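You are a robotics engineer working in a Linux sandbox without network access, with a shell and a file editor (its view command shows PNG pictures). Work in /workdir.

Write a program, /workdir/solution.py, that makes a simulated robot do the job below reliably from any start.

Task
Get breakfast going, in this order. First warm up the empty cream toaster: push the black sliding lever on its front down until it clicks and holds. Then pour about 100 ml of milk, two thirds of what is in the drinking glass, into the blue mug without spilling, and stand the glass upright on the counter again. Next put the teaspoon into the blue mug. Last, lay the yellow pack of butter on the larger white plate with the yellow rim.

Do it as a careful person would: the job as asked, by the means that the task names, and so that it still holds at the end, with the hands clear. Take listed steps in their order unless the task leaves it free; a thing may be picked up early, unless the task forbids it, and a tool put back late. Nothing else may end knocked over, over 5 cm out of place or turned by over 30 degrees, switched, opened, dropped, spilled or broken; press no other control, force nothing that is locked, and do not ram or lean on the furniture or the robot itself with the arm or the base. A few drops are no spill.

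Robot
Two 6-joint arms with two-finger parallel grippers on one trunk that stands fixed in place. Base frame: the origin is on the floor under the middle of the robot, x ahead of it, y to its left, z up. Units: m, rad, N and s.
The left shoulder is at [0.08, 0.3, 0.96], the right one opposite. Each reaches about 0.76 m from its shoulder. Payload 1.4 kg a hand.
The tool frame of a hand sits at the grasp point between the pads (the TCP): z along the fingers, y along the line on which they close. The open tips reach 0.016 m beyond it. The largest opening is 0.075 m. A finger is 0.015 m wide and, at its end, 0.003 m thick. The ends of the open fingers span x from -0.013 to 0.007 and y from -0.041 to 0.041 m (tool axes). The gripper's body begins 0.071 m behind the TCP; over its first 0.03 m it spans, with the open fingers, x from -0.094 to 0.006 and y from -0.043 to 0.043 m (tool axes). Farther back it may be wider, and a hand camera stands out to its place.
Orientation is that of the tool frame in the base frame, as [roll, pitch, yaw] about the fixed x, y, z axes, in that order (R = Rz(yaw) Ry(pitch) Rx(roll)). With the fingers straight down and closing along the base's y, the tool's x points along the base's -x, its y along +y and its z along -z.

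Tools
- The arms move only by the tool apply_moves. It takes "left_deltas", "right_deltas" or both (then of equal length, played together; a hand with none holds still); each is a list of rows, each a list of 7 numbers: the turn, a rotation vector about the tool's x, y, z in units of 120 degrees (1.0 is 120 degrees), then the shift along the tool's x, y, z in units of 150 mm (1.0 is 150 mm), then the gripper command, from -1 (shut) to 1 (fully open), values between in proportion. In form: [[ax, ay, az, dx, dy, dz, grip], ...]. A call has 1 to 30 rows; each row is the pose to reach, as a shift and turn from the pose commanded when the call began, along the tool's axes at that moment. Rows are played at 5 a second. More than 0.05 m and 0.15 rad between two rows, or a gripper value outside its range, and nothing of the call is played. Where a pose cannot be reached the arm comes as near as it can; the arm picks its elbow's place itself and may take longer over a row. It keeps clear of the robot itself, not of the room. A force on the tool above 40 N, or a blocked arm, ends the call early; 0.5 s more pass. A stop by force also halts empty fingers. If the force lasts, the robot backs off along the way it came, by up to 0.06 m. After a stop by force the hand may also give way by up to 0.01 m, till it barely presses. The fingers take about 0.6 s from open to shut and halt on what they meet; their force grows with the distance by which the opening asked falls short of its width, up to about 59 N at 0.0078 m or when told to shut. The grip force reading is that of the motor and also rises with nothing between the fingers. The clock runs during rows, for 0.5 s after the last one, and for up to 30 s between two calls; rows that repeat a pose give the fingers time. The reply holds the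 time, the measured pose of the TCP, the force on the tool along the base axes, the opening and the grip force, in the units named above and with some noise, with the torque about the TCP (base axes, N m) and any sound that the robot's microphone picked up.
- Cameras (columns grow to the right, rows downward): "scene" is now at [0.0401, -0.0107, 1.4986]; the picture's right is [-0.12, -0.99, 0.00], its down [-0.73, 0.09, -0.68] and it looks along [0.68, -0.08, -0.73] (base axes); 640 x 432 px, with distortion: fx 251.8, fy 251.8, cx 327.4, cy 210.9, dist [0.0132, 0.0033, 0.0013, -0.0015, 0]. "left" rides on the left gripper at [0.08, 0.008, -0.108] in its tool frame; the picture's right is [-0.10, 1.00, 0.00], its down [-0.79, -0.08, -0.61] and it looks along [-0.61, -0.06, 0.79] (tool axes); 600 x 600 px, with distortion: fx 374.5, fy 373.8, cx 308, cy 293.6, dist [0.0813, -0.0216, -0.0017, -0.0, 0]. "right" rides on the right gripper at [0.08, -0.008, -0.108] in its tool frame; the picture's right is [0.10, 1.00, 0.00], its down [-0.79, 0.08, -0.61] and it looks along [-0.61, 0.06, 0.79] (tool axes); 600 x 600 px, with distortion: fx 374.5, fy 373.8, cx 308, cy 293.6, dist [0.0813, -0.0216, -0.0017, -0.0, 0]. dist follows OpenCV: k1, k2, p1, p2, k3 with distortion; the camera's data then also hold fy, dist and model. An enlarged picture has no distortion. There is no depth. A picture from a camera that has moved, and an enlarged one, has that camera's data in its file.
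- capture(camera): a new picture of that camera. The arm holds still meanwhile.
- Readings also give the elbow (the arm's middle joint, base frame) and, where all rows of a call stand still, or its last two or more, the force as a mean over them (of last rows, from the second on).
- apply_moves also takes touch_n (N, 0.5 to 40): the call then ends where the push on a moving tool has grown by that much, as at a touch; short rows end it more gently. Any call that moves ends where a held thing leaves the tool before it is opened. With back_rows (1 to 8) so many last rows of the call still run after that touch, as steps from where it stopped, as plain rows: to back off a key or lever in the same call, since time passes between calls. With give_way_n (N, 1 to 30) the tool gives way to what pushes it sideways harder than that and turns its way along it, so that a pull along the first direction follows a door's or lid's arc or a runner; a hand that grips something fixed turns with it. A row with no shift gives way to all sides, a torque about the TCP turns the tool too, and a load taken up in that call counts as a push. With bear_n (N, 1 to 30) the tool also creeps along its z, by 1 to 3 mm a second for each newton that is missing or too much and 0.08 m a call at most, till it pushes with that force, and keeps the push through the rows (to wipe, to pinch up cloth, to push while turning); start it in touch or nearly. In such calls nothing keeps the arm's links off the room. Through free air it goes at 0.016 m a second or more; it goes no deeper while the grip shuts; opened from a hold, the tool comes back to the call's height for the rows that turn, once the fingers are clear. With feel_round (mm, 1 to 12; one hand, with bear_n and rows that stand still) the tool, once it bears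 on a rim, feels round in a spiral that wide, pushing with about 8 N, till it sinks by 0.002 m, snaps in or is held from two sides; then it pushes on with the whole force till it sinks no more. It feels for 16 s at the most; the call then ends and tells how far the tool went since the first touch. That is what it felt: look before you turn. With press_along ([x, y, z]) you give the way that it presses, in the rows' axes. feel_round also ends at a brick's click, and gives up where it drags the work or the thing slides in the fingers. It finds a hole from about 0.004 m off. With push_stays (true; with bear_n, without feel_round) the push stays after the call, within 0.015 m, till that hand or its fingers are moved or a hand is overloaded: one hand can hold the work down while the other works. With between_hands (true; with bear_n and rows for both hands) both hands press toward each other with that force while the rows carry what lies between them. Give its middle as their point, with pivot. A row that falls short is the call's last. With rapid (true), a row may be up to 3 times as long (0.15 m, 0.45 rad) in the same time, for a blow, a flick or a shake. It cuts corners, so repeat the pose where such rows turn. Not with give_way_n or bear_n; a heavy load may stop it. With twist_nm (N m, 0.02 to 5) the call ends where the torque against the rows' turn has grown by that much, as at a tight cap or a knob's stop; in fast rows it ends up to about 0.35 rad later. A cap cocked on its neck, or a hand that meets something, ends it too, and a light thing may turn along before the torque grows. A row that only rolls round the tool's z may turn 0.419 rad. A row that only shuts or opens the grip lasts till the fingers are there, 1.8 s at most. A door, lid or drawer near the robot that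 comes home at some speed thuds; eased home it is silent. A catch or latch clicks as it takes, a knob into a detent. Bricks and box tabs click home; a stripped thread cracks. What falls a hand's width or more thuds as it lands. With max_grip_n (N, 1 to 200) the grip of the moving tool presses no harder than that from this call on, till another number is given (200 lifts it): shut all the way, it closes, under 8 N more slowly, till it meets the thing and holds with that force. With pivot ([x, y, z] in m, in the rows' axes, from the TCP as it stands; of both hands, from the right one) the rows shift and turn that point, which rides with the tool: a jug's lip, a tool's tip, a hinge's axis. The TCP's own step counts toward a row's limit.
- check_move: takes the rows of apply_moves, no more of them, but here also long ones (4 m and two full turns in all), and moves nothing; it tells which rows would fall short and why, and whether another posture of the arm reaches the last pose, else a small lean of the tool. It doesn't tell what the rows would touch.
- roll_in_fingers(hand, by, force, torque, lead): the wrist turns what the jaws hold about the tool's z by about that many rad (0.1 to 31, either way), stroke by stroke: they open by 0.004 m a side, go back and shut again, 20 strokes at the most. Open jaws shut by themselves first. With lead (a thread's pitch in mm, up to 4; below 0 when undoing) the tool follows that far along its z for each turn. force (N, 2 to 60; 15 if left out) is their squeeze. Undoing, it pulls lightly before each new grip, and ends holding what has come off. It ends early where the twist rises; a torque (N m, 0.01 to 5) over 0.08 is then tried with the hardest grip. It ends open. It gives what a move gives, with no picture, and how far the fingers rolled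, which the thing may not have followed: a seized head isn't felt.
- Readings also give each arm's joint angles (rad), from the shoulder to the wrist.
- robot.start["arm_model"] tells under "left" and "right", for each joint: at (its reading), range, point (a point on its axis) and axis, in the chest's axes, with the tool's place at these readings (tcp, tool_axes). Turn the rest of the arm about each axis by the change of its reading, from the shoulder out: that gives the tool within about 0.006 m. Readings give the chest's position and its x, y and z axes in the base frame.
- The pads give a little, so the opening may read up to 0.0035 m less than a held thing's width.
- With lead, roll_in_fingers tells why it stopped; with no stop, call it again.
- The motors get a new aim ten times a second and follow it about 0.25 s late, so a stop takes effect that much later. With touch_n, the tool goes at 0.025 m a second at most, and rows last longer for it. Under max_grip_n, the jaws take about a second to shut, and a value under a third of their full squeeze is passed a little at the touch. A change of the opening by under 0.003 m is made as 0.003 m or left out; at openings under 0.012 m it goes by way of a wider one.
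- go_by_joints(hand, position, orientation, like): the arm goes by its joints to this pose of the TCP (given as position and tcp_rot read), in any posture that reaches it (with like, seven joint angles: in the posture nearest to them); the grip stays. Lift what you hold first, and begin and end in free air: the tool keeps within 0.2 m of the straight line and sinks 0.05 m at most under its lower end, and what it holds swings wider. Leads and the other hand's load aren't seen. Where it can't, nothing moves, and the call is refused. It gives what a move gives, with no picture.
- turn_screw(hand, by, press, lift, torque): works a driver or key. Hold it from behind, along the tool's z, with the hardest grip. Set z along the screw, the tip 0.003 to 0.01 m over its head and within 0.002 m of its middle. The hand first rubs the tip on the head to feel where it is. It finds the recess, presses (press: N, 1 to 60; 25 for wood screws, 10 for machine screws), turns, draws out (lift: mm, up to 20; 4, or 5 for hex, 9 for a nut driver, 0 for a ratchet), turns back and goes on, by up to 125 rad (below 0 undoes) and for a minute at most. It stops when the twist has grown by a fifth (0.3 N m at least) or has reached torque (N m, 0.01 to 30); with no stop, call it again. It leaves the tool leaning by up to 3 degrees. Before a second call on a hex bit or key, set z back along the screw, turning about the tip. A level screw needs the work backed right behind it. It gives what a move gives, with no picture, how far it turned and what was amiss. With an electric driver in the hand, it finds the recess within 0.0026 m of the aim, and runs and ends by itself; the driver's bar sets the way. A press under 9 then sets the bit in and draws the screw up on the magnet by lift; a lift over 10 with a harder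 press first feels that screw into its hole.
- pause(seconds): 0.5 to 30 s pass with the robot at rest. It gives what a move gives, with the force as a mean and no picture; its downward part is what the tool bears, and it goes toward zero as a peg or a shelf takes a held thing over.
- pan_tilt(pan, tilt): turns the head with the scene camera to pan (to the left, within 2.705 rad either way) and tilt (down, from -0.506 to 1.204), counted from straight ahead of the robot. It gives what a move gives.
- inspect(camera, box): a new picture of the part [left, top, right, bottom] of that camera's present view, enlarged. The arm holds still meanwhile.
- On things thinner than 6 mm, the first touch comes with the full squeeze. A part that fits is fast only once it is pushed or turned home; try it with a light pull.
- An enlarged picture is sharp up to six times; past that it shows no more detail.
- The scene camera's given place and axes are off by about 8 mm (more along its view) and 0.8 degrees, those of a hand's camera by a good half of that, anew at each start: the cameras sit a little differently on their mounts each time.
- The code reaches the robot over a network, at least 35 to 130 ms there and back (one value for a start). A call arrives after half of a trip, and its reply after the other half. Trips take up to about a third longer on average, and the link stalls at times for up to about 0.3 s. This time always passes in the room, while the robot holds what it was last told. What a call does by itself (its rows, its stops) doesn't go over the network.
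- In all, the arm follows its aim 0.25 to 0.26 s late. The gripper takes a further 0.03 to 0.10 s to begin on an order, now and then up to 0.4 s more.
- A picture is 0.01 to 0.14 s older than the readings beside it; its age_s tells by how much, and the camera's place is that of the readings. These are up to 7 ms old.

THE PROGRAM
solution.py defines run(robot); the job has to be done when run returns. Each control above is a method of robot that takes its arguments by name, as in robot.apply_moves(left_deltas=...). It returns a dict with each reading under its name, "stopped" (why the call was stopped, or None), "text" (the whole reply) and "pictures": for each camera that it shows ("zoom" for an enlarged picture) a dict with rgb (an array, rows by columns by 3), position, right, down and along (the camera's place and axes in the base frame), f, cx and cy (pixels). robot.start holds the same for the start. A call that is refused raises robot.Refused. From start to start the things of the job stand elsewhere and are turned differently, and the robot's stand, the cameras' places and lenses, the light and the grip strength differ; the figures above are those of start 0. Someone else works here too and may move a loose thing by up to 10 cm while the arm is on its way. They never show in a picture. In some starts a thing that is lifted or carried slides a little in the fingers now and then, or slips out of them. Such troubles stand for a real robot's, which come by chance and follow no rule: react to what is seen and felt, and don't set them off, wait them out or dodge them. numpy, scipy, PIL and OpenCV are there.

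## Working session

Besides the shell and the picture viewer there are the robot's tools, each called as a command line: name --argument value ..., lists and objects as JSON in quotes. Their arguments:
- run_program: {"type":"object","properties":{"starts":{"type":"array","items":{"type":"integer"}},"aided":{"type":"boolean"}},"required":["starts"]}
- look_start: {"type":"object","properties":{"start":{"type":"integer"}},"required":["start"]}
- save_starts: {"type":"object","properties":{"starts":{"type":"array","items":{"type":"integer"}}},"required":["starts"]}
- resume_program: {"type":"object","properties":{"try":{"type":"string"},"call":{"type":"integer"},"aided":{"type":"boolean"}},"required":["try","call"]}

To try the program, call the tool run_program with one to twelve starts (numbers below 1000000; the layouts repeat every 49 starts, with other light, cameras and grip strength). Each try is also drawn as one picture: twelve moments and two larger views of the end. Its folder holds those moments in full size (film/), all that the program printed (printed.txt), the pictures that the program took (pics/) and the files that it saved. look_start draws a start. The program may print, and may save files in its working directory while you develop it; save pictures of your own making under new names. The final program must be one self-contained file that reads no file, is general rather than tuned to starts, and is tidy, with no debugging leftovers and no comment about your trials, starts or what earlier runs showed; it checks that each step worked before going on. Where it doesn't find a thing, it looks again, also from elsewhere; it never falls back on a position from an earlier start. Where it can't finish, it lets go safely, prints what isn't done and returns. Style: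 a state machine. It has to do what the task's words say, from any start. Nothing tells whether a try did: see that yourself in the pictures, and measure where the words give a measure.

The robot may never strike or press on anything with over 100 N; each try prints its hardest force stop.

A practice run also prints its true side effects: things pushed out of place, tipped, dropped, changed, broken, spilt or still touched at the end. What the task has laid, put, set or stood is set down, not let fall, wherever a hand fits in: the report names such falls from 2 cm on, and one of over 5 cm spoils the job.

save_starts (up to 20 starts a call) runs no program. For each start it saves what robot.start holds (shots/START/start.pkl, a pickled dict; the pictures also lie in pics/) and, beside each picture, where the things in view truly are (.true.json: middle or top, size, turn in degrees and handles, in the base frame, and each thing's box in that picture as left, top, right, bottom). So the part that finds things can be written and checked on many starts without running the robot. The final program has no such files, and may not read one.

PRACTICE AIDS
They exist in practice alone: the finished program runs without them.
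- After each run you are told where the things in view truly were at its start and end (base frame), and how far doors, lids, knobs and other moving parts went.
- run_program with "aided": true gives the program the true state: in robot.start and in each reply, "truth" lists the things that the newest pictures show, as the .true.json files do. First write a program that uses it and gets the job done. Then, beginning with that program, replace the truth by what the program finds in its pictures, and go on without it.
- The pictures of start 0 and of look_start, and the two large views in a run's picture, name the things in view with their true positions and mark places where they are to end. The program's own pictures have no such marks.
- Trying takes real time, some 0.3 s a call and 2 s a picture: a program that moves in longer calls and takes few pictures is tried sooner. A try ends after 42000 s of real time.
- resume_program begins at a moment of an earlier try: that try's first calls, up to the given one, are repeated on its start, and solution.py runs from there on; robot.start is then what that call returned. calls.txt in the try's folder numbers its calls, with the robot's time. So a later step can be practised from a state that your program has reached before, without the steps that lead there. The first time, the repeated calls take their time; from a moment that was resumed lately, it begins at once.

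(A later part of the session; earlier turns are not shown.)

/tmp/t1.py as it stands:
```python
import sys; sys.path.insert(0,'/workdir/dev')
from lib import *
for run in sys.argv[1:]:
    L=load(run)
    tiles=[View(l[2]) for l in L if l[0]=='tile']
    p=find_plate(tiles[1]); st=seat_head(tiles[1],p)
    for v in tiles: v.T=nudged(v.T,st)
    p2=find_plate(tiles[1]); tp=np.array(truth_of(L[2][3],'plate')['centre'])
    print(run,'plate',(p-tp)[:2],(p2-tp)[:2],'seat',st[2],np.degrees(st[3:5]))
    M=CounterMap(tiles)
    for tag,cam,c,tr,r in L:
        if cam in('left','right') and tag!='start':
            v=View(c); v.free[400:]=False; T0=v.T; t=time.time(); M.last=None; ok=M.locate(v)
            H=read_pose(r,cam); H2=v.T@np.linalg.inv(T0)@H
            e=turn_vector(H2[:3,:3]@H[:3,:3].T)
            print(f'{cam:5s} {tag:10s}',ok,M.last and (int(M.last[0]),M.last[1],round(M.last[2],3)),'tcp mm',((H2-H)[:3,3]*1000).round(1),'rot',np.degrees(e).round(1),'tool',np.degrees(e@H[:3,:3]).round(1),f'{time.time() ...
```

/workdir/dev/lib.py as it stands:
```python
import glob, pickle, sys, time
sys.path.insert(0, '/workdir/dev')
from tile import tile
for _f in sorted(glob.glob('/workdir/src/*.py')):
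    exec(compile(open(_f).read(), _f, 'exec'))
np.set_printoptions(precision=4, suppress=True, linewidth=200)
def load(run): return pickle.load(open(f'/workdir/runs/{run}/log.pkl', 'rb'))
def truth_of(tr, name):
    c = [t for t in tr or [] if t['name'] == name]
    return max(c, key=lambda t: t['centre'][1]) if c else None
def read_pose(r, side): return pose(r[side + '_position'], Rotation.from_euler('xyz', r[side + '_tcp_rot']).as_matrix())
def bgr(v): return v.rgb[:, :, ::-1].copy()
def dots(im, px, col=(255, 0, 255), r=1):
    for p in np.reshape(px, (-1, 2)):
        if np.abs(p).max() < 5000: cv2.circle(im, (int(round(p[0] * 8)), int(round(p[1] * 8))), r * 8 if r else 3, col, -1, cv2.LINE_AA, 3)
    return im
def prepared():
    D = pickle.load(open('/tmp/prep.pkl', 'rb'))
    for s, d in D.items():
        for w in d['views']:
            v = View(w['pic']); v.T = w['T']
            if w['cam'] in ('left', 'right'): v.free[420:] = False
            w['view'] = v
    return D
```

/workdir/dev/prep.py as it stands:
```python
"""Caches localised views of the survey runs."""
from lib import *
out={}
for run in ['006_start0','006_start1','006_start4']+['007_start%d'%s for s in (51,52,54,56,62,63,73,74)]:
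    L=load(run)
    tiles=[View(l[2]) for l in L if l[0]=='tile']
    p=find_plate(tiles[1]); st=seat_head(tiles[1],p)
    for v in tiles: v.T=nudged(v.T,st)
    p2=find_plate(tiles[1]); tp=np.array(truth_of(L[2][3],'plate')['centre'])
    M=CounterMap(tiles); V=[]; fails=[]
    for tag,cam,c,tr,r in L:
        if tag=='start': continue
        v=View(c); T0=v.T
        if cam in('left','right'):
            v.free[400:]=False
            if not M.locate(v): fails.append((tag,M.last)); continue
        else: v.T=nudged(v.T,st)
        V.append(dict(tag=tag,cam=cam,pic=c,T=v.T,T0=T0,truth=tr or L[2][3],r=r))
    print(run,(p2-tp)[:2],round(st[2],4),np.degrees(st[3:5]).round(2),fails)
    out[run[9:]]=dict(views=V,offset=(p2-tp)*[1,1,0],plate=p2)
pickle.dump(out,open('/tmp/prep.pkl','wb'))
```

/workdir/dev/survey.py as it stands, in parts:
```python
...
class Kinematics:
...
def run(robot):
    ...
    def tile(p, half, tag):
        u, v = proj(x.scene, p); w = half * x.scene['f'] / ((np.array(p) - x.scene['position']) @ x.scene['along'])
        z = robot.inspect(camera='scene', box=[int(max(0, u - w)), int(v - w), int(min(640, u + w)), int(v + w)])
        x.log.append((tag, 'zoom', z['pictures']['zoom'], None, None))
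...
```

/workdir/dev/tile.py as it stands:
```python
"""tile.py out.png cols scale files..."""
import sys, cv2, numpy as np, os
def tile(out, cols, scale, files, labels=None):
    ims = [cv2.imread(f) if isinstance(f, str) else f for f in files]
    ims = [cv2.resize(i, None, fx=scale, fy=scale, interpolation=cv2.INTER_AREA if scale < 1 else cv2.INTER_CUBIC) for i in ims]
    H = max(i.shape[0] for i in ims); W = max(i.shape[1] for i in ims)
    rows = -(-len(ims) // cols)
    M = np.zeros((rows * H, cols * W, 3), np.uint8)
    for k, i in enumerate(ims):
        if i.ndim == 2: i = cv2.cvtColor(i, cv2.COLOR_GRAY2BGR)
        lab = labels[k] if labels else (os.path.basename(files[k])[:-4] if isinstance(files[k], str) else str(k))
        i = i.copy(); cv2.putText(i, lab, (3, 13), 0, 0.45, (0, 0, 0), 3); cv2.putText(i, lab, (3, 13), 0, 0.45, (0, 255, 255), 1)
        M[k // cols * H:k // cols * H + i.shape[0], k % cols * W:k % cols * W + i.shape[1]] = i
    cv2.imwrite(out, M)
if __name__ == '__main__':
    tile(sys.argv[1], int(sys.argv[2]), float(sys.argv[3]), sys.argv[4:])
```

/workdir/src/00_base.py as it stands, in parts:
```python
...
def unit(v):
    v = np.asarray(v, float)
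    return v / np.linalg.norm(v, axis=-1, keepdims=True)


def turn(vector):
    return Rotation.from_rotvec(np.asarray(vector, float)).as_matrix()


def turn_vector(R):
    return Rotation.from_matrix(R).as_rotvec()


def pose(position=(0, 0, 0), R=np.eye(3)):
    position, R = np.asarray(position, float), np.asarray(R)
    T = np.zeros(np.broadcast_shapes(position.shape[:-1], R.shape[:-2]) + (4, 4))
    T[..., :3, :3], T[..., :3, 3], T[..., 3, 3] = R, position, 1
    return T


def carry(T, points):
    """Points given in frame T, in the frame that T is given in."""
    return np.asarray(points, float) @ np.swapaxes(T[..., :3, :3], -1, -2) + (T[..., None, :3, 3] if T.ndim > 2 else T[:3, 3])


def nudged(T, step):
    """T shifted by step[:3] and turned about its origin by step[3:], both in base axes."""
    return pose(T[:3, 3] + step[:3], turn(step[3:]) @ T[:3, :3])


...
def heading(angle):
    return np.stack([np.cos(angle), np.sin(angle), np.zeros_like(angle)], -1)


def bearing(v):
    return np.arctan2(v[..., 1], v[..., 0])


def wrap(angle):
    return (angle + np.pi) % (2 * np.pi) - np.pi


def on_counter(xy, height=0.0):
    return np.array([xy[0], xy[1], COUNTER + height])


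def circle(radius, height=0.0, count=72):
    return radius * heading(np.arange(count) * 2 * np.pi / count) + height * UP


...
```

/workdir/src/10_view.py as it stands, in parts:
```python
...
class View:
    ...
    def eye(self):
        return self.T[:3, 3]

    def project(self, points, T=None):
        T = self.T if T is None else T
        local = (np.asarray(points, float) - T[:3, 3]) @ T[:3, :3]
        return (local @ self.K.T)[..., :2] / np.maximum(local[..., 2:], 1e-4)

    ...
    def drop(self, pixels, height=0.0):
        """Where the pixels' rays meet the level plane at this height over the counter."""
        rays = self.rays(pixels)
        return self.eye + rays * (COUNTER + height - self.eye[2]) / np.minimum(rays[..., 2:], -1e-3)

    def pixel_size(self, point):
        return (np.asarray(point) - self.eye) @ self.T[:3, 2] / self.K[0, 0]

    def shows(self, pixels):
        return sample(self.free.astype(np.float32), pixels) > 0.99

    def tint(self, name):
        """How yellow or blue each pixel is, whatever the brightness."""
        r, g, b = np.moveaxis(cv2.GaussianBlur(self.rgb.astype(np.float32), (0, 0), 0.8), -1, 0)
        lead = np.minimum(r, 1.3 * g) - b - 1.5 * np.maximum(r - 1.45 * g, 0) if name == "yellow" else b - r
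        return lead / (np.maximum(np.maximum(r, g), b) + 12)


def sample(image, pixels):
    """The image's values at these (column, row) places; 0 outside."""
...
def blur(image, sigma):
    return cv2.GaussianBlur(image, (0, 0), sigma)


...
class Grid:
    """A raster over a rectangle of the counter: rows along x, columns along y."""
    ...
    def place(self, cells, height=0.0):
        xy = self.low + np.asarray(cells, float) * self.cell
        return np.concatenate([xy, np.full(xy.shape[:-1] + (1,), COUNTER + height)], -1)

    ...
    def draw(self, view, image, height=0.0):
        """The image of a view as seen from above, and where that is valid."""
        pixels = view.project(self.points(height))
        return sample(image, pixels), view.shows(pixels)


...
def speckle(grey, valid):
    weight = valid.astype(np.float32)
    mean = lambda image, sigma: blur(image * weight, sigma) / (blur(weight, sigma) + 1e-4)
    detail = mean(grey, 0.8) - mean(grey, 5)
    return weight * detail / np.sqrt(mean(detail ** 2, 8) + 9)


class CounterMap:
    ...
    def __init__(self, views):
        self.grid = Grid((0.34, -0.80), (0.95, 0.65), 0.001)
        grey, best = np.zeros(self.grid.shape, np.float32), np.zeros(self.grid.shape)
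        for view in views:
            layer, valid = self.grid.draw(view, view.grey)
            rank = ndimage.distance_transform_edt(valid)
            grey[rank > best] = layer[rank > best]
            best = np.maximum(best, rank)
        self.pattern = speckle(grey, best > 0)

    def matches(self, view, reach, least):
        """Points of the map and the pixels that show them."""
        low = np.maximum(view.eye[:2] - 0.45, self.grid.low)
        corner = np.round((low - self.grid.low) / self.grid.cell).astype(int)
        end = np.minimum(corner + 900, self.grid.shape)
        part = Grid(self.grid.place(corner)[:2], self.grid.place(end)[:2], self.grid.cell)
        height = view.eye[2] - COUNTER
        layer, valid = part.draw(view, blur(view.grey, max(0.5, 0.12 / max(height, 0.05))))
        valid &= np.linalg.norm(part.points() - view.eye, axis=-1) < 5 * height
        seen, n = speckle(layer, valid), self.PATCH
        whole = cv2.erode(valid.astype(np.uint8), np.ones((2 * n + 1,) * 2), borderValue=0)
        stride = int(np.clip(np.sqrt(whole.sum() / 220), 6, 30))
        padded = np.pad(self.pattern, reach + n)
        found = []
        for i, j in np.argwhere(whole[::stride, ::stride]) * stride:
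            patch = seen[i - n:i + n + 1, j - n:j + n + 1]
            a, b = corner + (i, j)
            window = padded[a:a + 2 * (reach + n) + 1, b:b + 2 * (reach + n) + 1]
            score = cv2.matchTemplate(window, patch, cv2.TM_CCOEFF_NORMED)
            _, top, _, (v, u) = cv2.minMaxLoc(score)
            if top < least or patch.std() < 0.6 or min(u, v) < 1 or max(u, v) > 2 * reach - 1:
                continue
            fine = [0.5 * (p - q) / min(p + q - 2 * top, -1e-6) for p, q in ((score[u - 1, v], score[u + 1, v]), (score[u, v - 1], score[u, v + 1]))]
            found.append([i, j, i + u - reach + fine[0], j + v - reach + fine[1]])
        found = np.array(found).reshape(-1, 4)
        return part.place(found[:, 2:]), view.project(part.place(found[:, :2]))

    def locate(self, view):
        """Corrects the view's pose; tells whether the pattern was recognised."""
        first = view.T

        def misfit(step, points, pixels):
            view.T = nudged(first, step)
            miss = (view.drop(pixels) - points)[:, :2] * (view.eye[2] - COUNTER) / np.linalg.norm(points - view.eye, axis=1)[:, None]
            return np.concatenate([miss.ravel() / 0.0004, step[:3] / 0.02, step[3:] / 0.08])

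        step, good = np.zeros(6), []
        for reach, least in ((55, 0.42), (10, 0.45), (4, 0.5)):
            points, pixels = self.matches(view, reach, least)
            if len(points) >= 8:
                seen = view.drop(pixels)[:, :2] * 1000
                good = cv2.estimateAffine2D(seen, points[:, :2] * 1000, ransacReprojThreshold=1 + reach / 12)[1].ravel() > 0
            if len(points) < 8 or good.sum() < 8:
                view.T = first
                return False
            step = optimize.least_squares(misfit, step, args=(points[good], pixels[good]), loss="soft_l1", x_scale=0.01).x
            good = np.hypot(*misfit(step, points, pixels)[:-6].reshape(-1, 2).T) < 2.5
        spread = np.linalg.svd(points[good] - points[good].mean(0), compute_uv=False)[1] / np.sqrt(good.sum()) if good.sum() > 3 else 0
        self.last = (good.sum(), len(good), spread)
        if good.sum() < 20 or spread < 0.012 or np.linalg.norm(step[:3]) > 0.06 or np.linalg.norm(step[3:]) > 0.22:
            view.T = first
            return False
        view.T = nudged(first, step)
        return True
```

View /tmp/a.png

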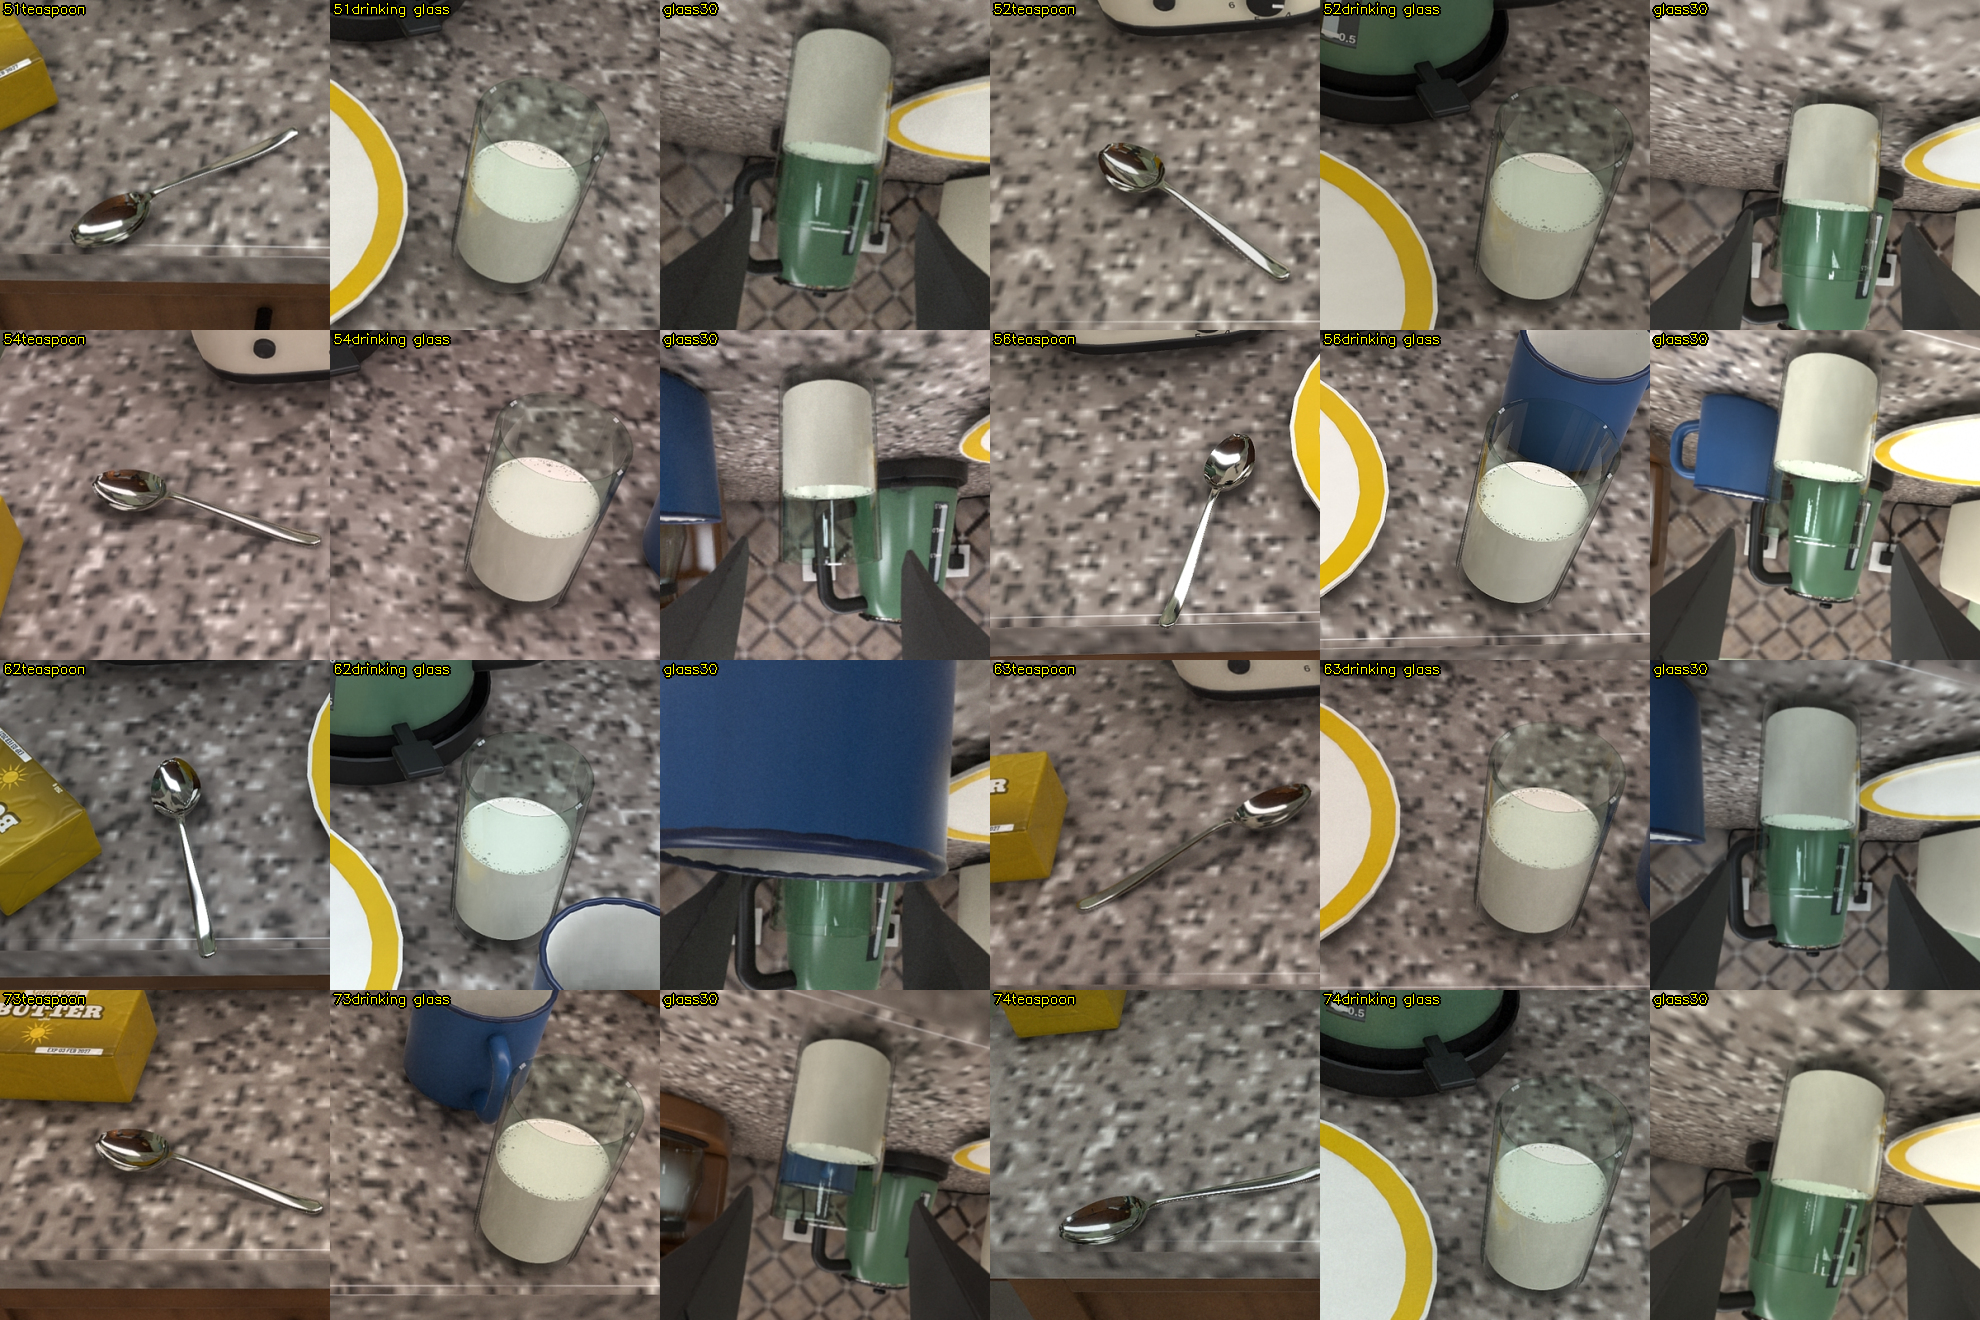

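```bash
cd /workdir/dev; sed -i 's/            if not M.locate(v): fails.append((tag,M.last)); continue/            M.last=None\n            if not M.locate(v): fails.append((cam,tag,M.last and (int(M.last[0]),M.last[1]))); continue/' prep.py; python3 prep.py; sed -i 's/np.linalg.norm(step\[:3\]) > 0.06/np.linalg.norm(step[:3]) > 0.1/' ../src/10_view.py; python3 /tmp/t1.py 007_start52 007_start56 | cut -c1-140 | sed 's/np.float64//'
```

```text
006_start0 [-0.0019  0.0166] -0.0064 [ 0.26 -0.22] []
006_start1 [-0.0181  0.0038] -0.0162 [0.46 0.22] []
006_start4 [-0.008   0.0095] 0.0063 [-0.08  0.06] []
007_start51 [-0.0004 -0.0051] 0.0011 [-1.08 -0.12] []
007_start52 [-0.0193 -0.002 ] -0.0127 [ 0.36 -0.62] [('right', 'plate', (14, 23)), ('right', 'glass30', None)]
007_start54 [ 0.0011 -0.0005] -0.0009 [0.23 0.03] []
007_start56 [0.0043 0.0026] 0.0063 [ 0.67 -0.26] [('left', 'plate', None), ('left', 'lever60', (11, 22)), ('left', 'lever38', (13, 18)), ('right', 'glass30', None)]
007_start62 [-0.0045  0.0089] 0.0066 [-0.02  0.27] [('right', 'plate', (16, 32)), ('right', 'glass30', None)]
007_start63 [-0.0128 -0.0015] -0.0088 [0.55 0.26] [('left', 'plate', (18, 21))]
007_start73 [-0.0045 -0.0053] -0.0064 [ 0.14 -0.09] [('left', 'lever38', None)]
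007_start74 [-0.0112 -0.012 ] -0.0139 [-0.11 -1.11] [('left', 'butter far', (14, 16)), ('left', 'butter near', (14, 14)), ('right', 'plate', None)]
007_start52 plate [-0.0194 -0.0062] [-0.0193 -0.002 ] seat -0.012651296833765039 [ 0.3587 -0.6161]
left  plate      True (60, 68, (0.109)) tcp mm [-17.1   4.9  -0.7] rot [ 0.5 -0.9 -0.3] tool [-0.7 -0.6  0.6] 0.4s [-0.0001 -0.000
left  lever60    True (49, 52, (0.066)) tcp mm [-21.2   2.3  -1.2] rot [ 0.6 -0.6 -0.2] tool [-0.4 -0.5  0.7] 0.4s 
left  lever38    True (46, 47, (0.058)) tcp mm [-21.8   4.2  -2.2] rot [ 0.6 -0.5 -0.1] tool [-0.3 -0.4  0.6] 0.4s 
left  spoon far  True (90, 95, (0.118)) tcp mm [-19.    3.9   0.2] rot [ 0.3 -0.8 -0.3] tool [-0.4 -0.7  0.5] 0.4s 
left  spoon near True (81, 84, (0.088)) tcp mm [-19.9   3.3   0.1] rot [ 0.4 -0.8 -0.4] tool [-0.4 -0.7  0.6] 0.4s 
left  butter far True (71, 73, (0.106)) tcp mm [-21.6   0.7   0.1] rot [ 0.4 -0.7 -0.5] tool [-0.1 -0.7  0.6] 0.4s 
left  butter near True (50, 50, (0.057)) tcp mm [-22.8   0.4  -0.5] rot [ 0.5 -0.6 -0.5] tool [-0.1 -0.6  0.6] 0.4s 
right plate      False (14, 23, (0.027)) tcp mm [0. 0. 0.] rot [-0. -0. -0.] tool [ 0. -0.  0.] 0.4s [0.0293 0.0161]
right mug        True (116, 117, (0.13)) tcp mm [-28.2   1.7  -5.8] rot [0.2 2.6 1.1] tool [-0.1  2.5 -1.2] 0.5s 
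right glass60    True (88, 89, (0.115)) tcp mm [-25.7  -7.   -7.3] rot [-1.4  2.5  1. ] tool [ 0.4  2.7 -1.4] 0.4s 
right glass30    False None tcp mm [-0.  0.  0.] rot [0. 0. 0.] tool [0. 0. 0.] 0.3s 
007_start56 plate [-0.0066 -0.0037] [0.0043 0.0026] seat 0.006276283696960903 [ 0.6704 -0.2579]
left  plate      False None tcp mm [-0. -0.  0.] rot [ 0. -0. -0.] tool [ 0. -0.  0.] 0.4s [ 0.0023 -0.0309]
left  lever60    False (11, 22, (0.02)) tcp mm [0. 0. 0.] rot [-0.  0.  0.] tool [-0. -0. -0.] 0.4s 
left  lever38    False (13, 18, (0.011)) tcp mm [-0.  0. -0.] rot [ 0.  0. -0.] tool [0. 0. 0.] 0.4s 
left  spoon far  True (69, 73, (0.096)) tcp mm [ 3.4  6.2 -9.9] rot [-1.2  4.7  1.7] tool [ 2.   3.9 -2.6] 0.4s 
left  spoon near True (59, 61, (0.074)) tcp mm [  2.6   8.9 -10.2] rot [-1.2  4.6  1.6] tool [ 2.   3.8 -2.6] 0.4s 
left  butter far True (77, 81, (0.108)) tcp mm [ 0.2 -2.8 -8.2] rot [-3.   3.8  1.7] tool [ 2.3  3.8 -2.6] 0.4s 
left  butter near True (75, 78, (0.105)) tcp mm [  1.5  -3.  -11. ] rot [-2.8  3.9  0.8] tool [ 1.9  3.9 -2.3] 0.4s 
right plate      True (49, 57, (0.101)) tcp mm [4.7 6.6 2.5] rot [-0.6 -3.7  4.3] tool [ 0.1 -3.3 -4.7] 0.4s [0.     0.0002]
right mug        True (78, 79, (0.074)) tcp mm [6.8 6.2 4.9] rot [-2.4 -3.3  4.1] tool [-0.5 -3.4 -4.6] 0.4s 
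right glass60    True (69, 72, (0.112)) tcp mm [7.1 4.  3.8] rot [-1.7 -3.7  4.1] tool [-0.3 -3.5 -4.6] 0.4s 
right glass30    False None tcp mm [0. 0. 0.] rot [-0.  0. -0.] tool [ 0.  0. -0.] 0.3s 
```

```bash
cd /workdir; python3 - <<'E'
s=open('/workdir/src/10_view.py').read()
a=s.index("    def locate(self, view):")
s=s[:a]+'''    def locate(self, view):
        """Corrects the view's pose; tells whether the pattern was recognised."""
        first = view.T

        def misfit(step, points, pixels):
            view.T = nudged(first, step)
            miss = (view.drop(pixels) - points)[:, :2] * (view.eye[2] - COUNTER) / np.linalg.norm(points - view.eye, axis=1)[:, None]
            return np.concatenate([miss.ravel() / 0.0004, step[:3] / 0.02, step[3:] / 0.08])

        def settle(step):
            for reach, least in ((50, 0.42), (20, 0.42), (8, 0.45), (4, 0.5)):
                view.T = nudged(first, step)
                points, pixels = self.matches(view, reach, least)
                if len(points) < 8:
                    return None
                seen = view.drop(pixels)[:, :2] * 1000
                good = cv2.estimateAffine2D(seen, points[:, :2] * 1000, ransacReprojThreshold=1.2 + reach / 12)[1].ravel() > 0
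                if good.sum() < 7:
                    return None
                step = optimize.least_squares(misfit, step, args=(points[good], pixels[good]), loss="soft_l1", x_scale=0.01).x
            good = np.hypot(*misfit(step, points, pixels)[:-6].reshape(-1, 2).T) < 2.5
            if good.sum() < max(20, 0.6 * len(good)) or np.linalg.norm(step[:3]) > 0.08 or np.linalg.norm(step[3:]) > 0.2:
                return None
            return step if np.linalg.eigvalsh(np.cov(points[good, :2].T))[0] > 0.012 ** 2 else None

        for axis, lean in ((0, 0), (0, 0.06), (0, -0.06), (2, 0.06), (2, -0.06)):
            step = settle(np.concatenate([np.zeros(3), lean * first[:3, axis]]))
            if step is not None:
                view.T = nudged(first, step)
                return True
        view.T = first
        return False

'''
s=s.replace("stride = int(np.clip(np.sqrt(whole.sum() / 220), 6, 30))","whole &= self.stony[corner[0]:end[0], corner[1]:end[1]]\n        stride = int(np.clip(np.sqrt(whole.sum() / 200), 6, 30))")
s=s.replace("        self.pattern = speckle(grey, best > 0)\n","        self.pattern = speckle(grey, best > 0)\n        self.stony = cv2.blur((blur(np.abs(self.pattern), 2) > 0.35).astype(np.float32), (2 * self.PATCH,) * 2) > 0.85\n")
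open('/workdir/src/10_view.py','w').write(s)
E
cat > src/30_kin.py <<'E'

# ---------------------------------------------------------------- the arm's geometry
class Kinematics:
    """Closed-form kinematics of one arm, with its lengths taken from the robot's own model."""

    def __init__(self, model, chest):
        used = [0, 1, 3, 4, 5, 6]
        self.points, self.axes = np.array(model["point"])[used] + chest, unit(np.array(model["axis"])[used])
        self.at, self.range = np.array(model["at"])[used], np.array(model["range"])[used]
        self.home = pose(np.array(model["tcp"]) + chest, Rotation.from_matrix(np.array(model["tool_axes"]).T).as_matrix())
        P, R, tcp = self.points, self.home[:3, :3], self.home[:3, 3]
        self.base = np.array([P[0, 0], P[0, 1], P[1, 2]])
        self.offset = np.linalg.norm((P[1] - P[0])[:2])
        self.upper, self.fore = np.linalg.norm(P[2] - P[1]), np.linalg.norm(P[3] - P[2])
        self.wrist = np.array([(P[5] - tcp) @ R[:, 0], 0, (P[4] - tcp) @ R[:, 2]])
        self.link = (tcp + R @ self.wrist - P[3]) @ R[:, 2]
        self.sign, self.zero = np.ones(6), np.zeros(6)
        plain = self.solve(self.home)[0]
        self.sign = np.sign([self.axes[0, 2], 1, -1, 1, self.axes[4] @ R[:, 0], self.axes[5] @ R[:, 2]])
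        self.zero = self.at - self.sign * plain

    def solve(self, T):
        """Joint angles, spare reach, and points on the elbow, the forearm's end, the wrist and its motor."""
        x, y, z, tcp = (T[..., :3, k] for k in range(4))
        dot = lambda a, b: (a * b).sum(-1)
        wrist = tcp + self.wrist[0] * x + self.wrist[2] * z
        swing = bearing(wrist - self.base)
        out, side = heading(swing), heading(swing + np.pi / 2)
        dip = np.arctan2(-z[..., 2], dot(z, out))
        link = out * np.cos(dip)[..., None] - UP * np.sin(dip)[..., None]
        axis, knuckle = np.cross(side, link), wrist - self.link * link
        far, high = dot(knuckle - self.base, out) - self.offset, knuckle[..., 2] - self.base[2]
        a, b, span = self.upper, self.fore, np.hypot(far, high)
        lift = np.arctan2(high, far) + np.arccos(np.clip((a * a + span ** 2 - b * b) / (2 * a * span), -1, 1))
        bend = np.pi - np.arccos(np.clip((a * a + b * b - span ** 2) / (2 * a * b), -1, 1))
        plain = np.stack([swing, -lift, -bend, dip + lift - bend, -np.arcsin(np.clip(dot(z, side), -1, 1)),
                          np.arctan2(-dot(y, axis), dot(x, axis))], -1)
        elbow = self.base + out * (self.offset + a * np.cos(lift))[..., None] + UP * (a * np.sin(lift))[..., None]
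        return self.zero + self.sign * plain, a + b - span, np.stack([elbow, knuckle, wrist, wrist - 0.06 * axis], -2)

    def slack(self, T):
        """How far a pose is inside the arm's reach (m; 0.1 rad at a joint counts as 0.01 m)."""
        q, spare, _ = self.solve(T)
        return np.minimum(spare, 0.1 * np.minimum(q - self.range[:, 0], self.range[:, 1] - q).min(-1))

    def chain(self, q):
        """The tool's pose, and each joint's point and axis, at these joint angles."""
        T, joints = np.eye(4), []
        for point, axis, angle in zip(self.points, self.axes, q - self.at):
            joints.append((carry(T, point), T[:3, :3] @ axis))
            R = turn(axis * angle)
            T = T @ pose(point - R @ point, R)
        return T @ self.home, joints


class PoseError:
    """A running estimate of how the hand's true pose differs from the motors' reading."""

    def __init__(self, kinematics):
        self.kinematics, self.state = kinematics, np.zeros(18)
        joints, hand, room = [0.007] * 3 + [0.035] * 3, [0.002] * 3 + [0.015] * 3, [0.012, 0.012, 0.004] + [0.006] * 3
        self.doubt = np.diag(np.square(joints + hand + room))

    def effects(self, T):
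        tcp, R, zero = T[:3, 3], T[:3, :3], np.zeros(3)
        joints = self.kinematics.chain(self.kinematics.solve(T)[0])[1]
        spin = lambda point, axis: np.concatenate([np.cross(axis, tcp - point), axis])
        columns = [spin(*joint) for joint in joints]
        for point, axes in ((tcp, R.T), (on_counter((0.55, 0)), np.eye(3))):
            columns += [np.concatenate([axis, zero]) for axis in axes] + [spin(point, axis) for axis in axes]
        return np.column_stack(columns)

    def true(self, read):
        return nudged(read, self.effects(read) @ self.state)

    def read(self, true):
        guess = true
        for _ in range(2):
            guess = nudged(true, -self.effects(guess) @ self.state)
        return guess

    def learn(self, read, true):
        self.doubt = self.doubt + np.diag(np.square([0.0] * 6 + [0.001] * 3 + [0.004] * 3 + [0.0] * 6))
        H = self.effects(read)
        step = np.concatenate([true[:3, 3] - read[:3, 3], turn_vector(true[:3, :3] @ read[:3, :3].T)])
        gain = self.doubt @ H.T @ np.linalg.inv(H @ self.doubt @ H.T + np.diag(np.square([0.0003] * 3 + [0.0015] * 3)))
        self.state = self.state + gain @ (step - H @ self.state)
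        self.doubt = self.doubt - gain @ H @ self.doubt

E
cd dev; python3 - <<'E'
s=open('prep.py').read()
s=s.replace("V=[]; fails=[]","V=[]; fails=[]; errs=[]; d0=pickle.load(open('/workdir/shots/0/start.pkl','rb')); PE={k:PoseError(Kinematics(d0['arm_model'][k],np.array(d0['chest position']))) for k in ('left','right')}")
a=s.index("            M.last=None"); b=s.index("        else: v.T")
s=s[:a]+'''            H=read_pose(r,cam); mount=np.linalg.inv(H)@v.T; P=PE[cam].true(H); v.T=P@mount
            if not M.locate(v): fails.append((cam,tag)); continue
            H2=v.T@np.linalg.inv(mount); errs.append('%.1f/%.1f'%(1000*np.linalg.norm((H2-P)[:3,3]),np.degrees(np.linalg.norm(turn_vector(H2[:3,:3]@P[:3,:3].T))))); PE[cam].learn(H,H2)
'''+s[b:]
s=s.replace("print(run,(p2-tp)[:2],round(st[2],4),np.degrees(st[3:5]).round(2),fails)","print(run[9:],fails,' '.join(errs))")
open('prep.py','w').write(s)
E
time python3 prep.py
```

```text
0 [] 25.4/3.8 0.8/0.2 5.6/0.3 1.3/0.2 1.6/0.4 1.1/0.1 2.5/0.2 1.5/0.2 18.4/1.9 2.8/0.6 0.9/0.1 1.8/0.1 2.4/0.1
1 [] 16.3/2.5 0.4/0.1 3.2/0.5 3.0/0.1 3.4/0.2 1.3/0.0 1.9/0.2 1.1/0.1 19.2/0.9 3.9/0.3 0.4/0.1 1.8/0.2 1.4/0.1
4 [] 21.2/1.8 0.5/0.0 5.9/0.4 2.5/0.4 1.3/0.5 1.0/0.1 0.6/0.1 0.7/0.1 16.5/3.5 7.4/0.7 2.1/0.1 2.4/0.0 1.8/0.1
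51 [] 7.4/2.2 4.2/0.5 2.4/0.1 5.0/0.3 1.3/0.0 0.6/0.3 1.6/0.1 6.4/2.9 2.4/0.6 1.4/0.1 3.1/0.1
52 [] 17.8/1.0 5.0/0.2 2.0/0.2 2.7/0.3 1.6/0.1 0.5/0.1 1.1/0.1 26.8/3.3 9.1/0.9 0.5/0.2 2.3/0.3
54 [] 7.3/5.5 2.2/0.2 1.7/0.3 1.5/0.5 0.5/0.2 1.4/0.2 1.3/0.1 4.9/6.8 6.1/1.0 0.3/0.1 3.2/0.2
56 [] 19.6/4.9 6.9/0.6 2.6/0.3 4.8/0.8 2.2/0.1 4.1/0.2 2.3/0.2 8.4/5.7 4.8/0.5 1.9/0.2 4.2/0.2
62 [('right', 'glass30')] 4.9/2.9 1.9/0.1 1.4/0.2 1.5/0.3 2.1/0.3 0.8/0.2 2.3/0.2 11.6/3.7 5.2/0.4 1.0/0.1
63 [] 16.8/5.9 15.3/2.5 3.7/0.6 11.2/0.7 3.4/0.2 6.0/0.4 3.9/0.1 16.0/2.3 3.1/0.6 1.4/0.2 2.8/0.2
73 [] 16.5/5.3 8.5/1.4 2.1/0.2 4.0/0.8 1.7/0.1 4.5/0.2 1.7/0.1 8.7/4.6 2.2/0.3 0.9/0.1 2.2/0.1
74 [] 23.9/4.5 4.3/0.4 4.3/0.5 5.8/0.7 0.8/0.2 2.4/0.1 1.9/0.1 25.1/5.8 4.2/1.0 2.2/0.2 6.3/0.4
real	1m5.583s
user	1m4.965s
sys	0m1.702s
```

```bash
cd /workdir/dev; python3 - <<'E'
from lib import *
D=prepared(); ims=[];lab=[]
for s in ('1','51','63'):
    for w in D[s]['views']:
        if w['tag'] in('teaspoon','spoon far','spoon70') or (w['tag']=='tile' and (not lab or not lab[-1].startswith(s))):
            v=w['view']; g=blur(v.grey,0.6); e=np.abs(g-blur(g,1.3))/(blur(g,12)+10)
            ims.append(np.clip(e*2500,0,255).astype(np.uint8)[:435]); lab.append(s+w['tag'])
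tile('/tmp/a.png',3,0.75,ims,lab)
E
```

```text
(no output)
```

View /tmp/a.png

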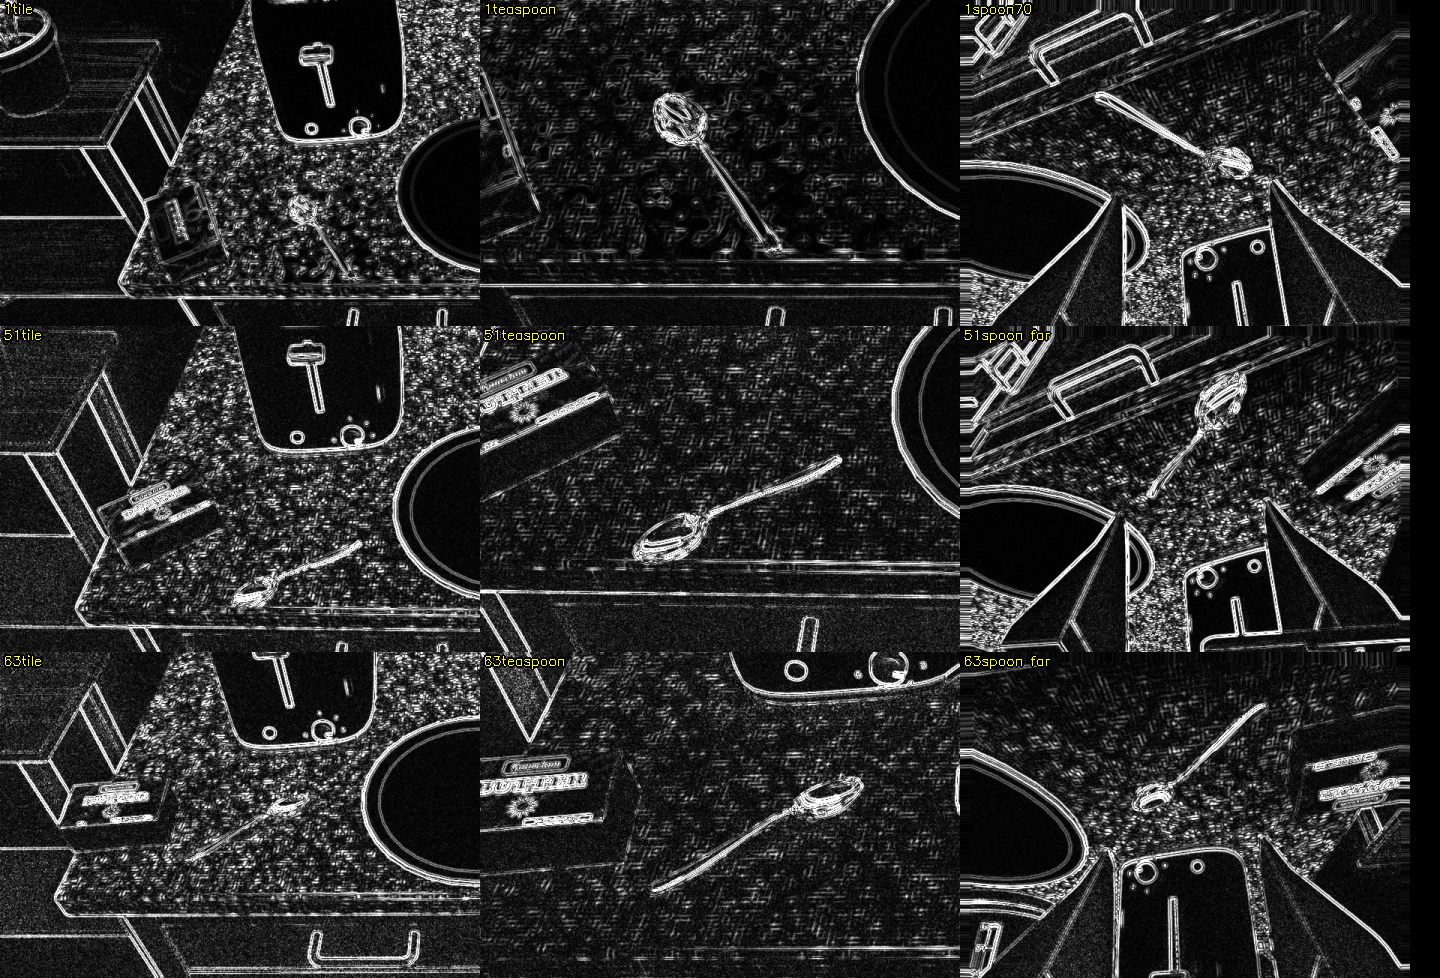

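```bash
cd /workdir; python3 - <<'E'
s=open('/workdir/src/00_base.py').read()
s=s.replace('''UP = np''','''MUG_RADIUS, MUG_HEIGHT = 0.041, 0.080
GLASS_HEIGHT, GLASS_RADIUS = 0.110, 0.034
GLASS_FLOOR, BORE, BORE_TAPER = 0.008, 0.029, 0.03  # the inside: its floor's height, its radius there, its widening
BUTTER = np.array([0.100, 0.062, 0.040])
SPOON_HANDLE = np.array([[-0.069, 0.013, 0.003], [-0.060, 0.010, 0.0042], [-0.040, 0.008, 0.0037],  # along, height, half width
                         [-0.015, 0.008, 0.0025], [0.010, 0.008, 0.002], [0.022, 0.006, 0.002]])
SPOON_BOWL = np.array([0.047, 0.007, 0.0145, 0.023])  # along, height, half width, half length
UP = np''')
open('/workdir/src/00_base.py','w').write(s)
E
cat > src/21_spoon.py <<'E'

def spoon_outline(grow=0.0):
    """Points round the handle and the bowl in the spoon's frame: x toward the bowl, origin on the counter."""
    along = np.linspace(SPOON_HANDLE[0, 0] - grow, SPOON_HANDLE[-1, 0] - grow, 30)
    height, half = (np.interp(along, SPOON_HANDLE[:, 0], SPOON_HANDLE[:, k]) for k in (1, 2))
    handle = np.concatenate([np.column_stack([along, side * (half + grow), height]) for side in (1, -1)])
    handle = np.concatenate([handle, [[along[0], y, height[0]] for y in np.array([-0.5, 0, 0.5]) * (half[0] + grow)] * 2])
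    bowl = circle(1, 0, 44) * [SPOON_BOWL[3] + grow, SPOON_BOWL[2] + grow, 0] + [SPOON_BOWL[0], 0, SPOON_BOWL[1]]
    return handle, bowl[(np.abs(bowl[:, 1]) > 0.002 + grow) | (bowl[:, 0] > SPOON_BOWL[0])]


def sharpness(view):
    """Polished steel shows much finer detail than the stone does."""
    grey = blur(view.grey, 0.6)
    detail = np.abs(grey - blur(grey, 1.3)) / (blur(grey, 12) + 10)
    return np.tanh(blur(detail, 0.8) / 0.05) * view.free


def lying(x):
    return pose(on_counter(x), turn(UP * x[2]))


def find_spoon(view, near, reach):
    """The frame of the spoon that lies within reach of a point, and how clearly it shows."""
    sharp = sharpness(view)
    sharp[cv2.dilate((blur((view.tint("yellow") > 0.4).astype(np.float32), 4) > 0.45).astype(np.uint8), np.ones((9, 9))) > 0] = 0
    inner, outer = spoon_outline(), spoon_outline(0.007)
    grid = Grid(np.array(near[:2]) - reach - 0.09, np.array(near[:2]) + reach + 0.09, 0.002)
    layer = grid.draw(view, blur(sharp, 0.002 / view.pixel_size(near)), 0.008)[0]
    rim, size = 45, np.array(grid.shape) - 90
    mean_at = lambda points, R: np.mean([layer[i:i + size[0], j:j + size[1]] for i, j in np.round(points @ R.T / grid.cell).astype(int)[:, :2] + rim], 0)
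    spine = np.linspace([-0.066, 0, 0], [0.018, 0, 0], 18)
    parts = [spine[:6], spine[6:12], spine[12:]] + np.array_split(spoon_outline(-0.003)[1][::2], 4)
    around = np.concatenate(spoon_outline(0.011))[::3]
    seeds = []
    for yaw in np.radians(np.arange(0, 360, 5)):
        R = turn(UP * yaw)
        values = np.array([mean_at(part, R) for part in parts])
        score = values.mean(0) + values.min(0) - 2 * mean_at(around, R)
        cell = np.array(np.unravel_index(score.argmax(), score.shape))
        seeds.append((score.max(), *grid.place(cell + rim)[:2], yaw))

    def contrast(x, image):
        T = lying(x)
        on, off = ([sample(image, view.project(carry(T, points))).mean() for points in shape] for shape in (inner, outer))
        return -np.mean(on) + np.mean(off) + 0.5 * abs(on[0] - off[0] - on[1] + off[1]) / 2

    found = []
    for seed in sorted(seeds, reverse=True)[:6]:
        x = np.array(seed[1:])
        for image, step in ((blur(sharp, 0.001 / view.pixel_size(near)), 0.003), (sharp, 0.001)):
            best = optimize.minimize(contrast, x, args=(image,), method="Nelder-Mead",
                                     options=dict(initial_simplex=x + np.vstack([np.zeros(3), np.diag([step, step, 15 * step])]), xatol=1e-4, fatol=1e-3))
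            x = best.x
        found.append((-best.fun, *x))
    best = max(found)
    return lying(best[1:]), best[0]

E
cat > /tmp/t3.py <<'E'
import sys; sys.path.insert(0,'/workdir/dev')
from lib import *
import lib
D=prepared(); F=[]
for s,d in D.items():
    o=[]
    for w in d['views']:
        if w['tag'].startswith(('teaspoon','spoon')):
            t=truth_of(w['truth'],'teaspoon')
            if not t: continue
            c=np.array(t['centre'])+d['offset']; t0=time.time()
            T,sc=find_spoon(w['view'],c+[0.02,0.03,0],0.13)
            e=(T[:3,3]-c)[:2]*1000; o.append('%s %.0f,%.0f %.0f (%.2f)'%(w['tag'][-4:],*e,np.degrees(wrap(bearing(T[:3,0])-np.radians(t['yaw']))),sc))
            if np.linalg.norm(e)<12: F.append((s,w['tag'],w['view'],T))
    print(s,' | '.join(o),'%.1fs'%(time.time()-t0))
pickle.dump([(s,tag,T) for s,tag,v,T in F],open('/tmp/sp.pkl','wb'))
E
python3 /tmp/t3.py
```

```text
0 poon -1,-2 6 (0.41) | on70 -1,-2 7 (0.34) | on60 2,-101 160 (0.29) 0.2s
1 poon 4,-0 -1 (0.50) | on70 1,-1 -3 (0.51) | on60 3,1 -7 (0.39) 0.2s
4 poon 1,-4 -2 (0.48) | on70 2,-2 3 (0.31) | on60 123,82 -155 (0.30) 0.2s
51 poon -1,1 -6 (0.41) |  far 3,-6 -4 (0.47) | near -1,1 -5 (0.39) 0.2s
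52 poon 1,-0 -3 (0.54) |  far 0,-3 -4 (0.49) | near 1,-1 -5 (0.44) 0.2s
54 poon -0,-3 -5 (0.53) |  far 1,0 -6 (0.46) | near 0,-1 -7 (0.49) 0.2s
56 poon 2,-4 4 (0.51) |  far 3,-4 -0 (0.37) | near 4,-4 -1 (0.46) 0.2s
62 poon 2,-1 -0 (0.47) |  far 3,-1 -2 (0.46) | near -1,-2 -2 (0.41) 0.2s
63 poon 1,-4 7 (0.39) |  far 1,-4 5 (0.39) | near 0,-5 4 (0.40) 0.2s
73 poon 0,-2 -4 (0.49) |  far 0,-1 -4 (0.46) | near 1,-2 -7 (0.50) 0.2s
74 poon -1,-3 -5 (0.56) |  far 1,-1 -1 (0.36) | near -2,3 -6 (0.37) 0.2s
```

```bash
cd /workdir; cat > /tmp/t4.py <<'E'
import sys; sys.path.insert(0,'/workdir/dev')
import lib
from lib import *
D=prepared(); F=pickle.load(open('/tmp/sp.pkl','rb'))
# averaged sharpness in the spoon's frame, at several heights: the true height is where the average is crispest
items=[]
for s,tag,T in F:
    w=[w for w in D[s]['views'] if w['tag']==tag][0]; t=truth_of(w['truth'],'teaspoon')
    items.append([s,w['view'],sharpness(w['view']),np.array([*(np.array(t['centre'])+D[s]['offset'])[:2],np.radians(t['yaw'])])])
def score(it,x,shape,sm):
    T=lying(x); return np.mean([sample(sm,it[1].project(carry(T,p))).mean() for p in shape[0]])-np.mean([sample(sm,it[1].project(carry(T,p))).mean() for p in shape[1]])
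def setp(p):
    lib.SPOON_HANDLE[:,1]=p[:6]; lib.SPOON_BOWL[1]=p[6]; lib.SPOON_BOWL[0]=p[7]; lib.SPOON_BOWL[3]=p[8]; lib.SPOON_BOWL[2]=p[9]; lib.SPOON_HANDLE[0,0]=p[10]
    return spoon_outline(),spoon_outline(0.005)
p=np.array([0.013,0.011,0.008,0.006,0.004,0.004,0.006,0.047,0.023,0.0145,-0.069])
for sig in (4,2,1,1,0.6):
    SM=[blur(it[2],sig) for it in items]
    sh=setp(p)
    for s in D:
        idx=[k for k,it in enumerate(items) if it[0]==s]; x0=items[idx[0]][3]
        r=optimize.minimize(lambda d:-sum(score(items[k],items[k][3]+[*d,0],sh,SM[k]) for k in idx),[0,0],method='Nelder-Mead',options=dict(initial_simplex=[[0,0],[.002,0],[0,.002]],xatol=1e-4))
        for k in idx: items[k][3]=items[k][3]+[*r.x,0]
    def f(p):
        sh=setp(p); return -np.mean([score(it,it[3],sh,sm) for it,sm in zip(items,SM)])
    r=optimize.minimize(f,p,method='Powell',bounds=[(a-0.005,a+0.005) for a in p],options=dict(xtol=1e-4,ftol=1e-3,maxiter=2)); p=r.x; print(sig,r.fun,p)
setp(p)
ims=[]
for it in items[::3]:
    v=it[1]; T=lying(it[3]); px=v.project(carry(T,np.concatenate(spoon_outline()))); im=cv2.resize(bgr(v),None,fx=1.3,fy=1.3); dots(im,px*1.3+0.15,r=0); c=(px.mean(0)*1.3).astype(int)
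    im=np.pad(im,((250,250),(250,250),(0,0)))[c[1]+250-150:c[1]+250+150,c[0]+250-220:c[0]+250+220]; ims.append(im)
tile('/tmp/a.png',4,1,ims[:8])
E
python3 /tmp/t4.py
```

```text
4 -0.27666634 [ 0.0081  0.006   0.003   0.0029  0.0088  0.0088  0.0067  0.0472  0.0211  0.0137 -0.064 ]
2 -0.43455967 [ 0.0031  0.0011 -0.0008  0.0056  0.0093  0.0099  0.0075  0.0469  0.0211  0.0136 -0.0688]
1 -0.521503 [-0.0003 -0.0005  0.0004  0.0061  0.01    0.0101  0.0083  0.0467  0.0213  0.0135 -0.068 ]
1 -0.5267138 [-0.0001 -0.0002  0.0007  0.0063  0.0104  0.0104  0.0085  0.0468  0.0213  0.0135 -0.0679]
0.6 -0.54401076 [ 0.0001 -0.0001  0.001   0.0064  0.0106  0.0107  0.0087  0.0468  0.0214  0.0135 -0.0679]
```

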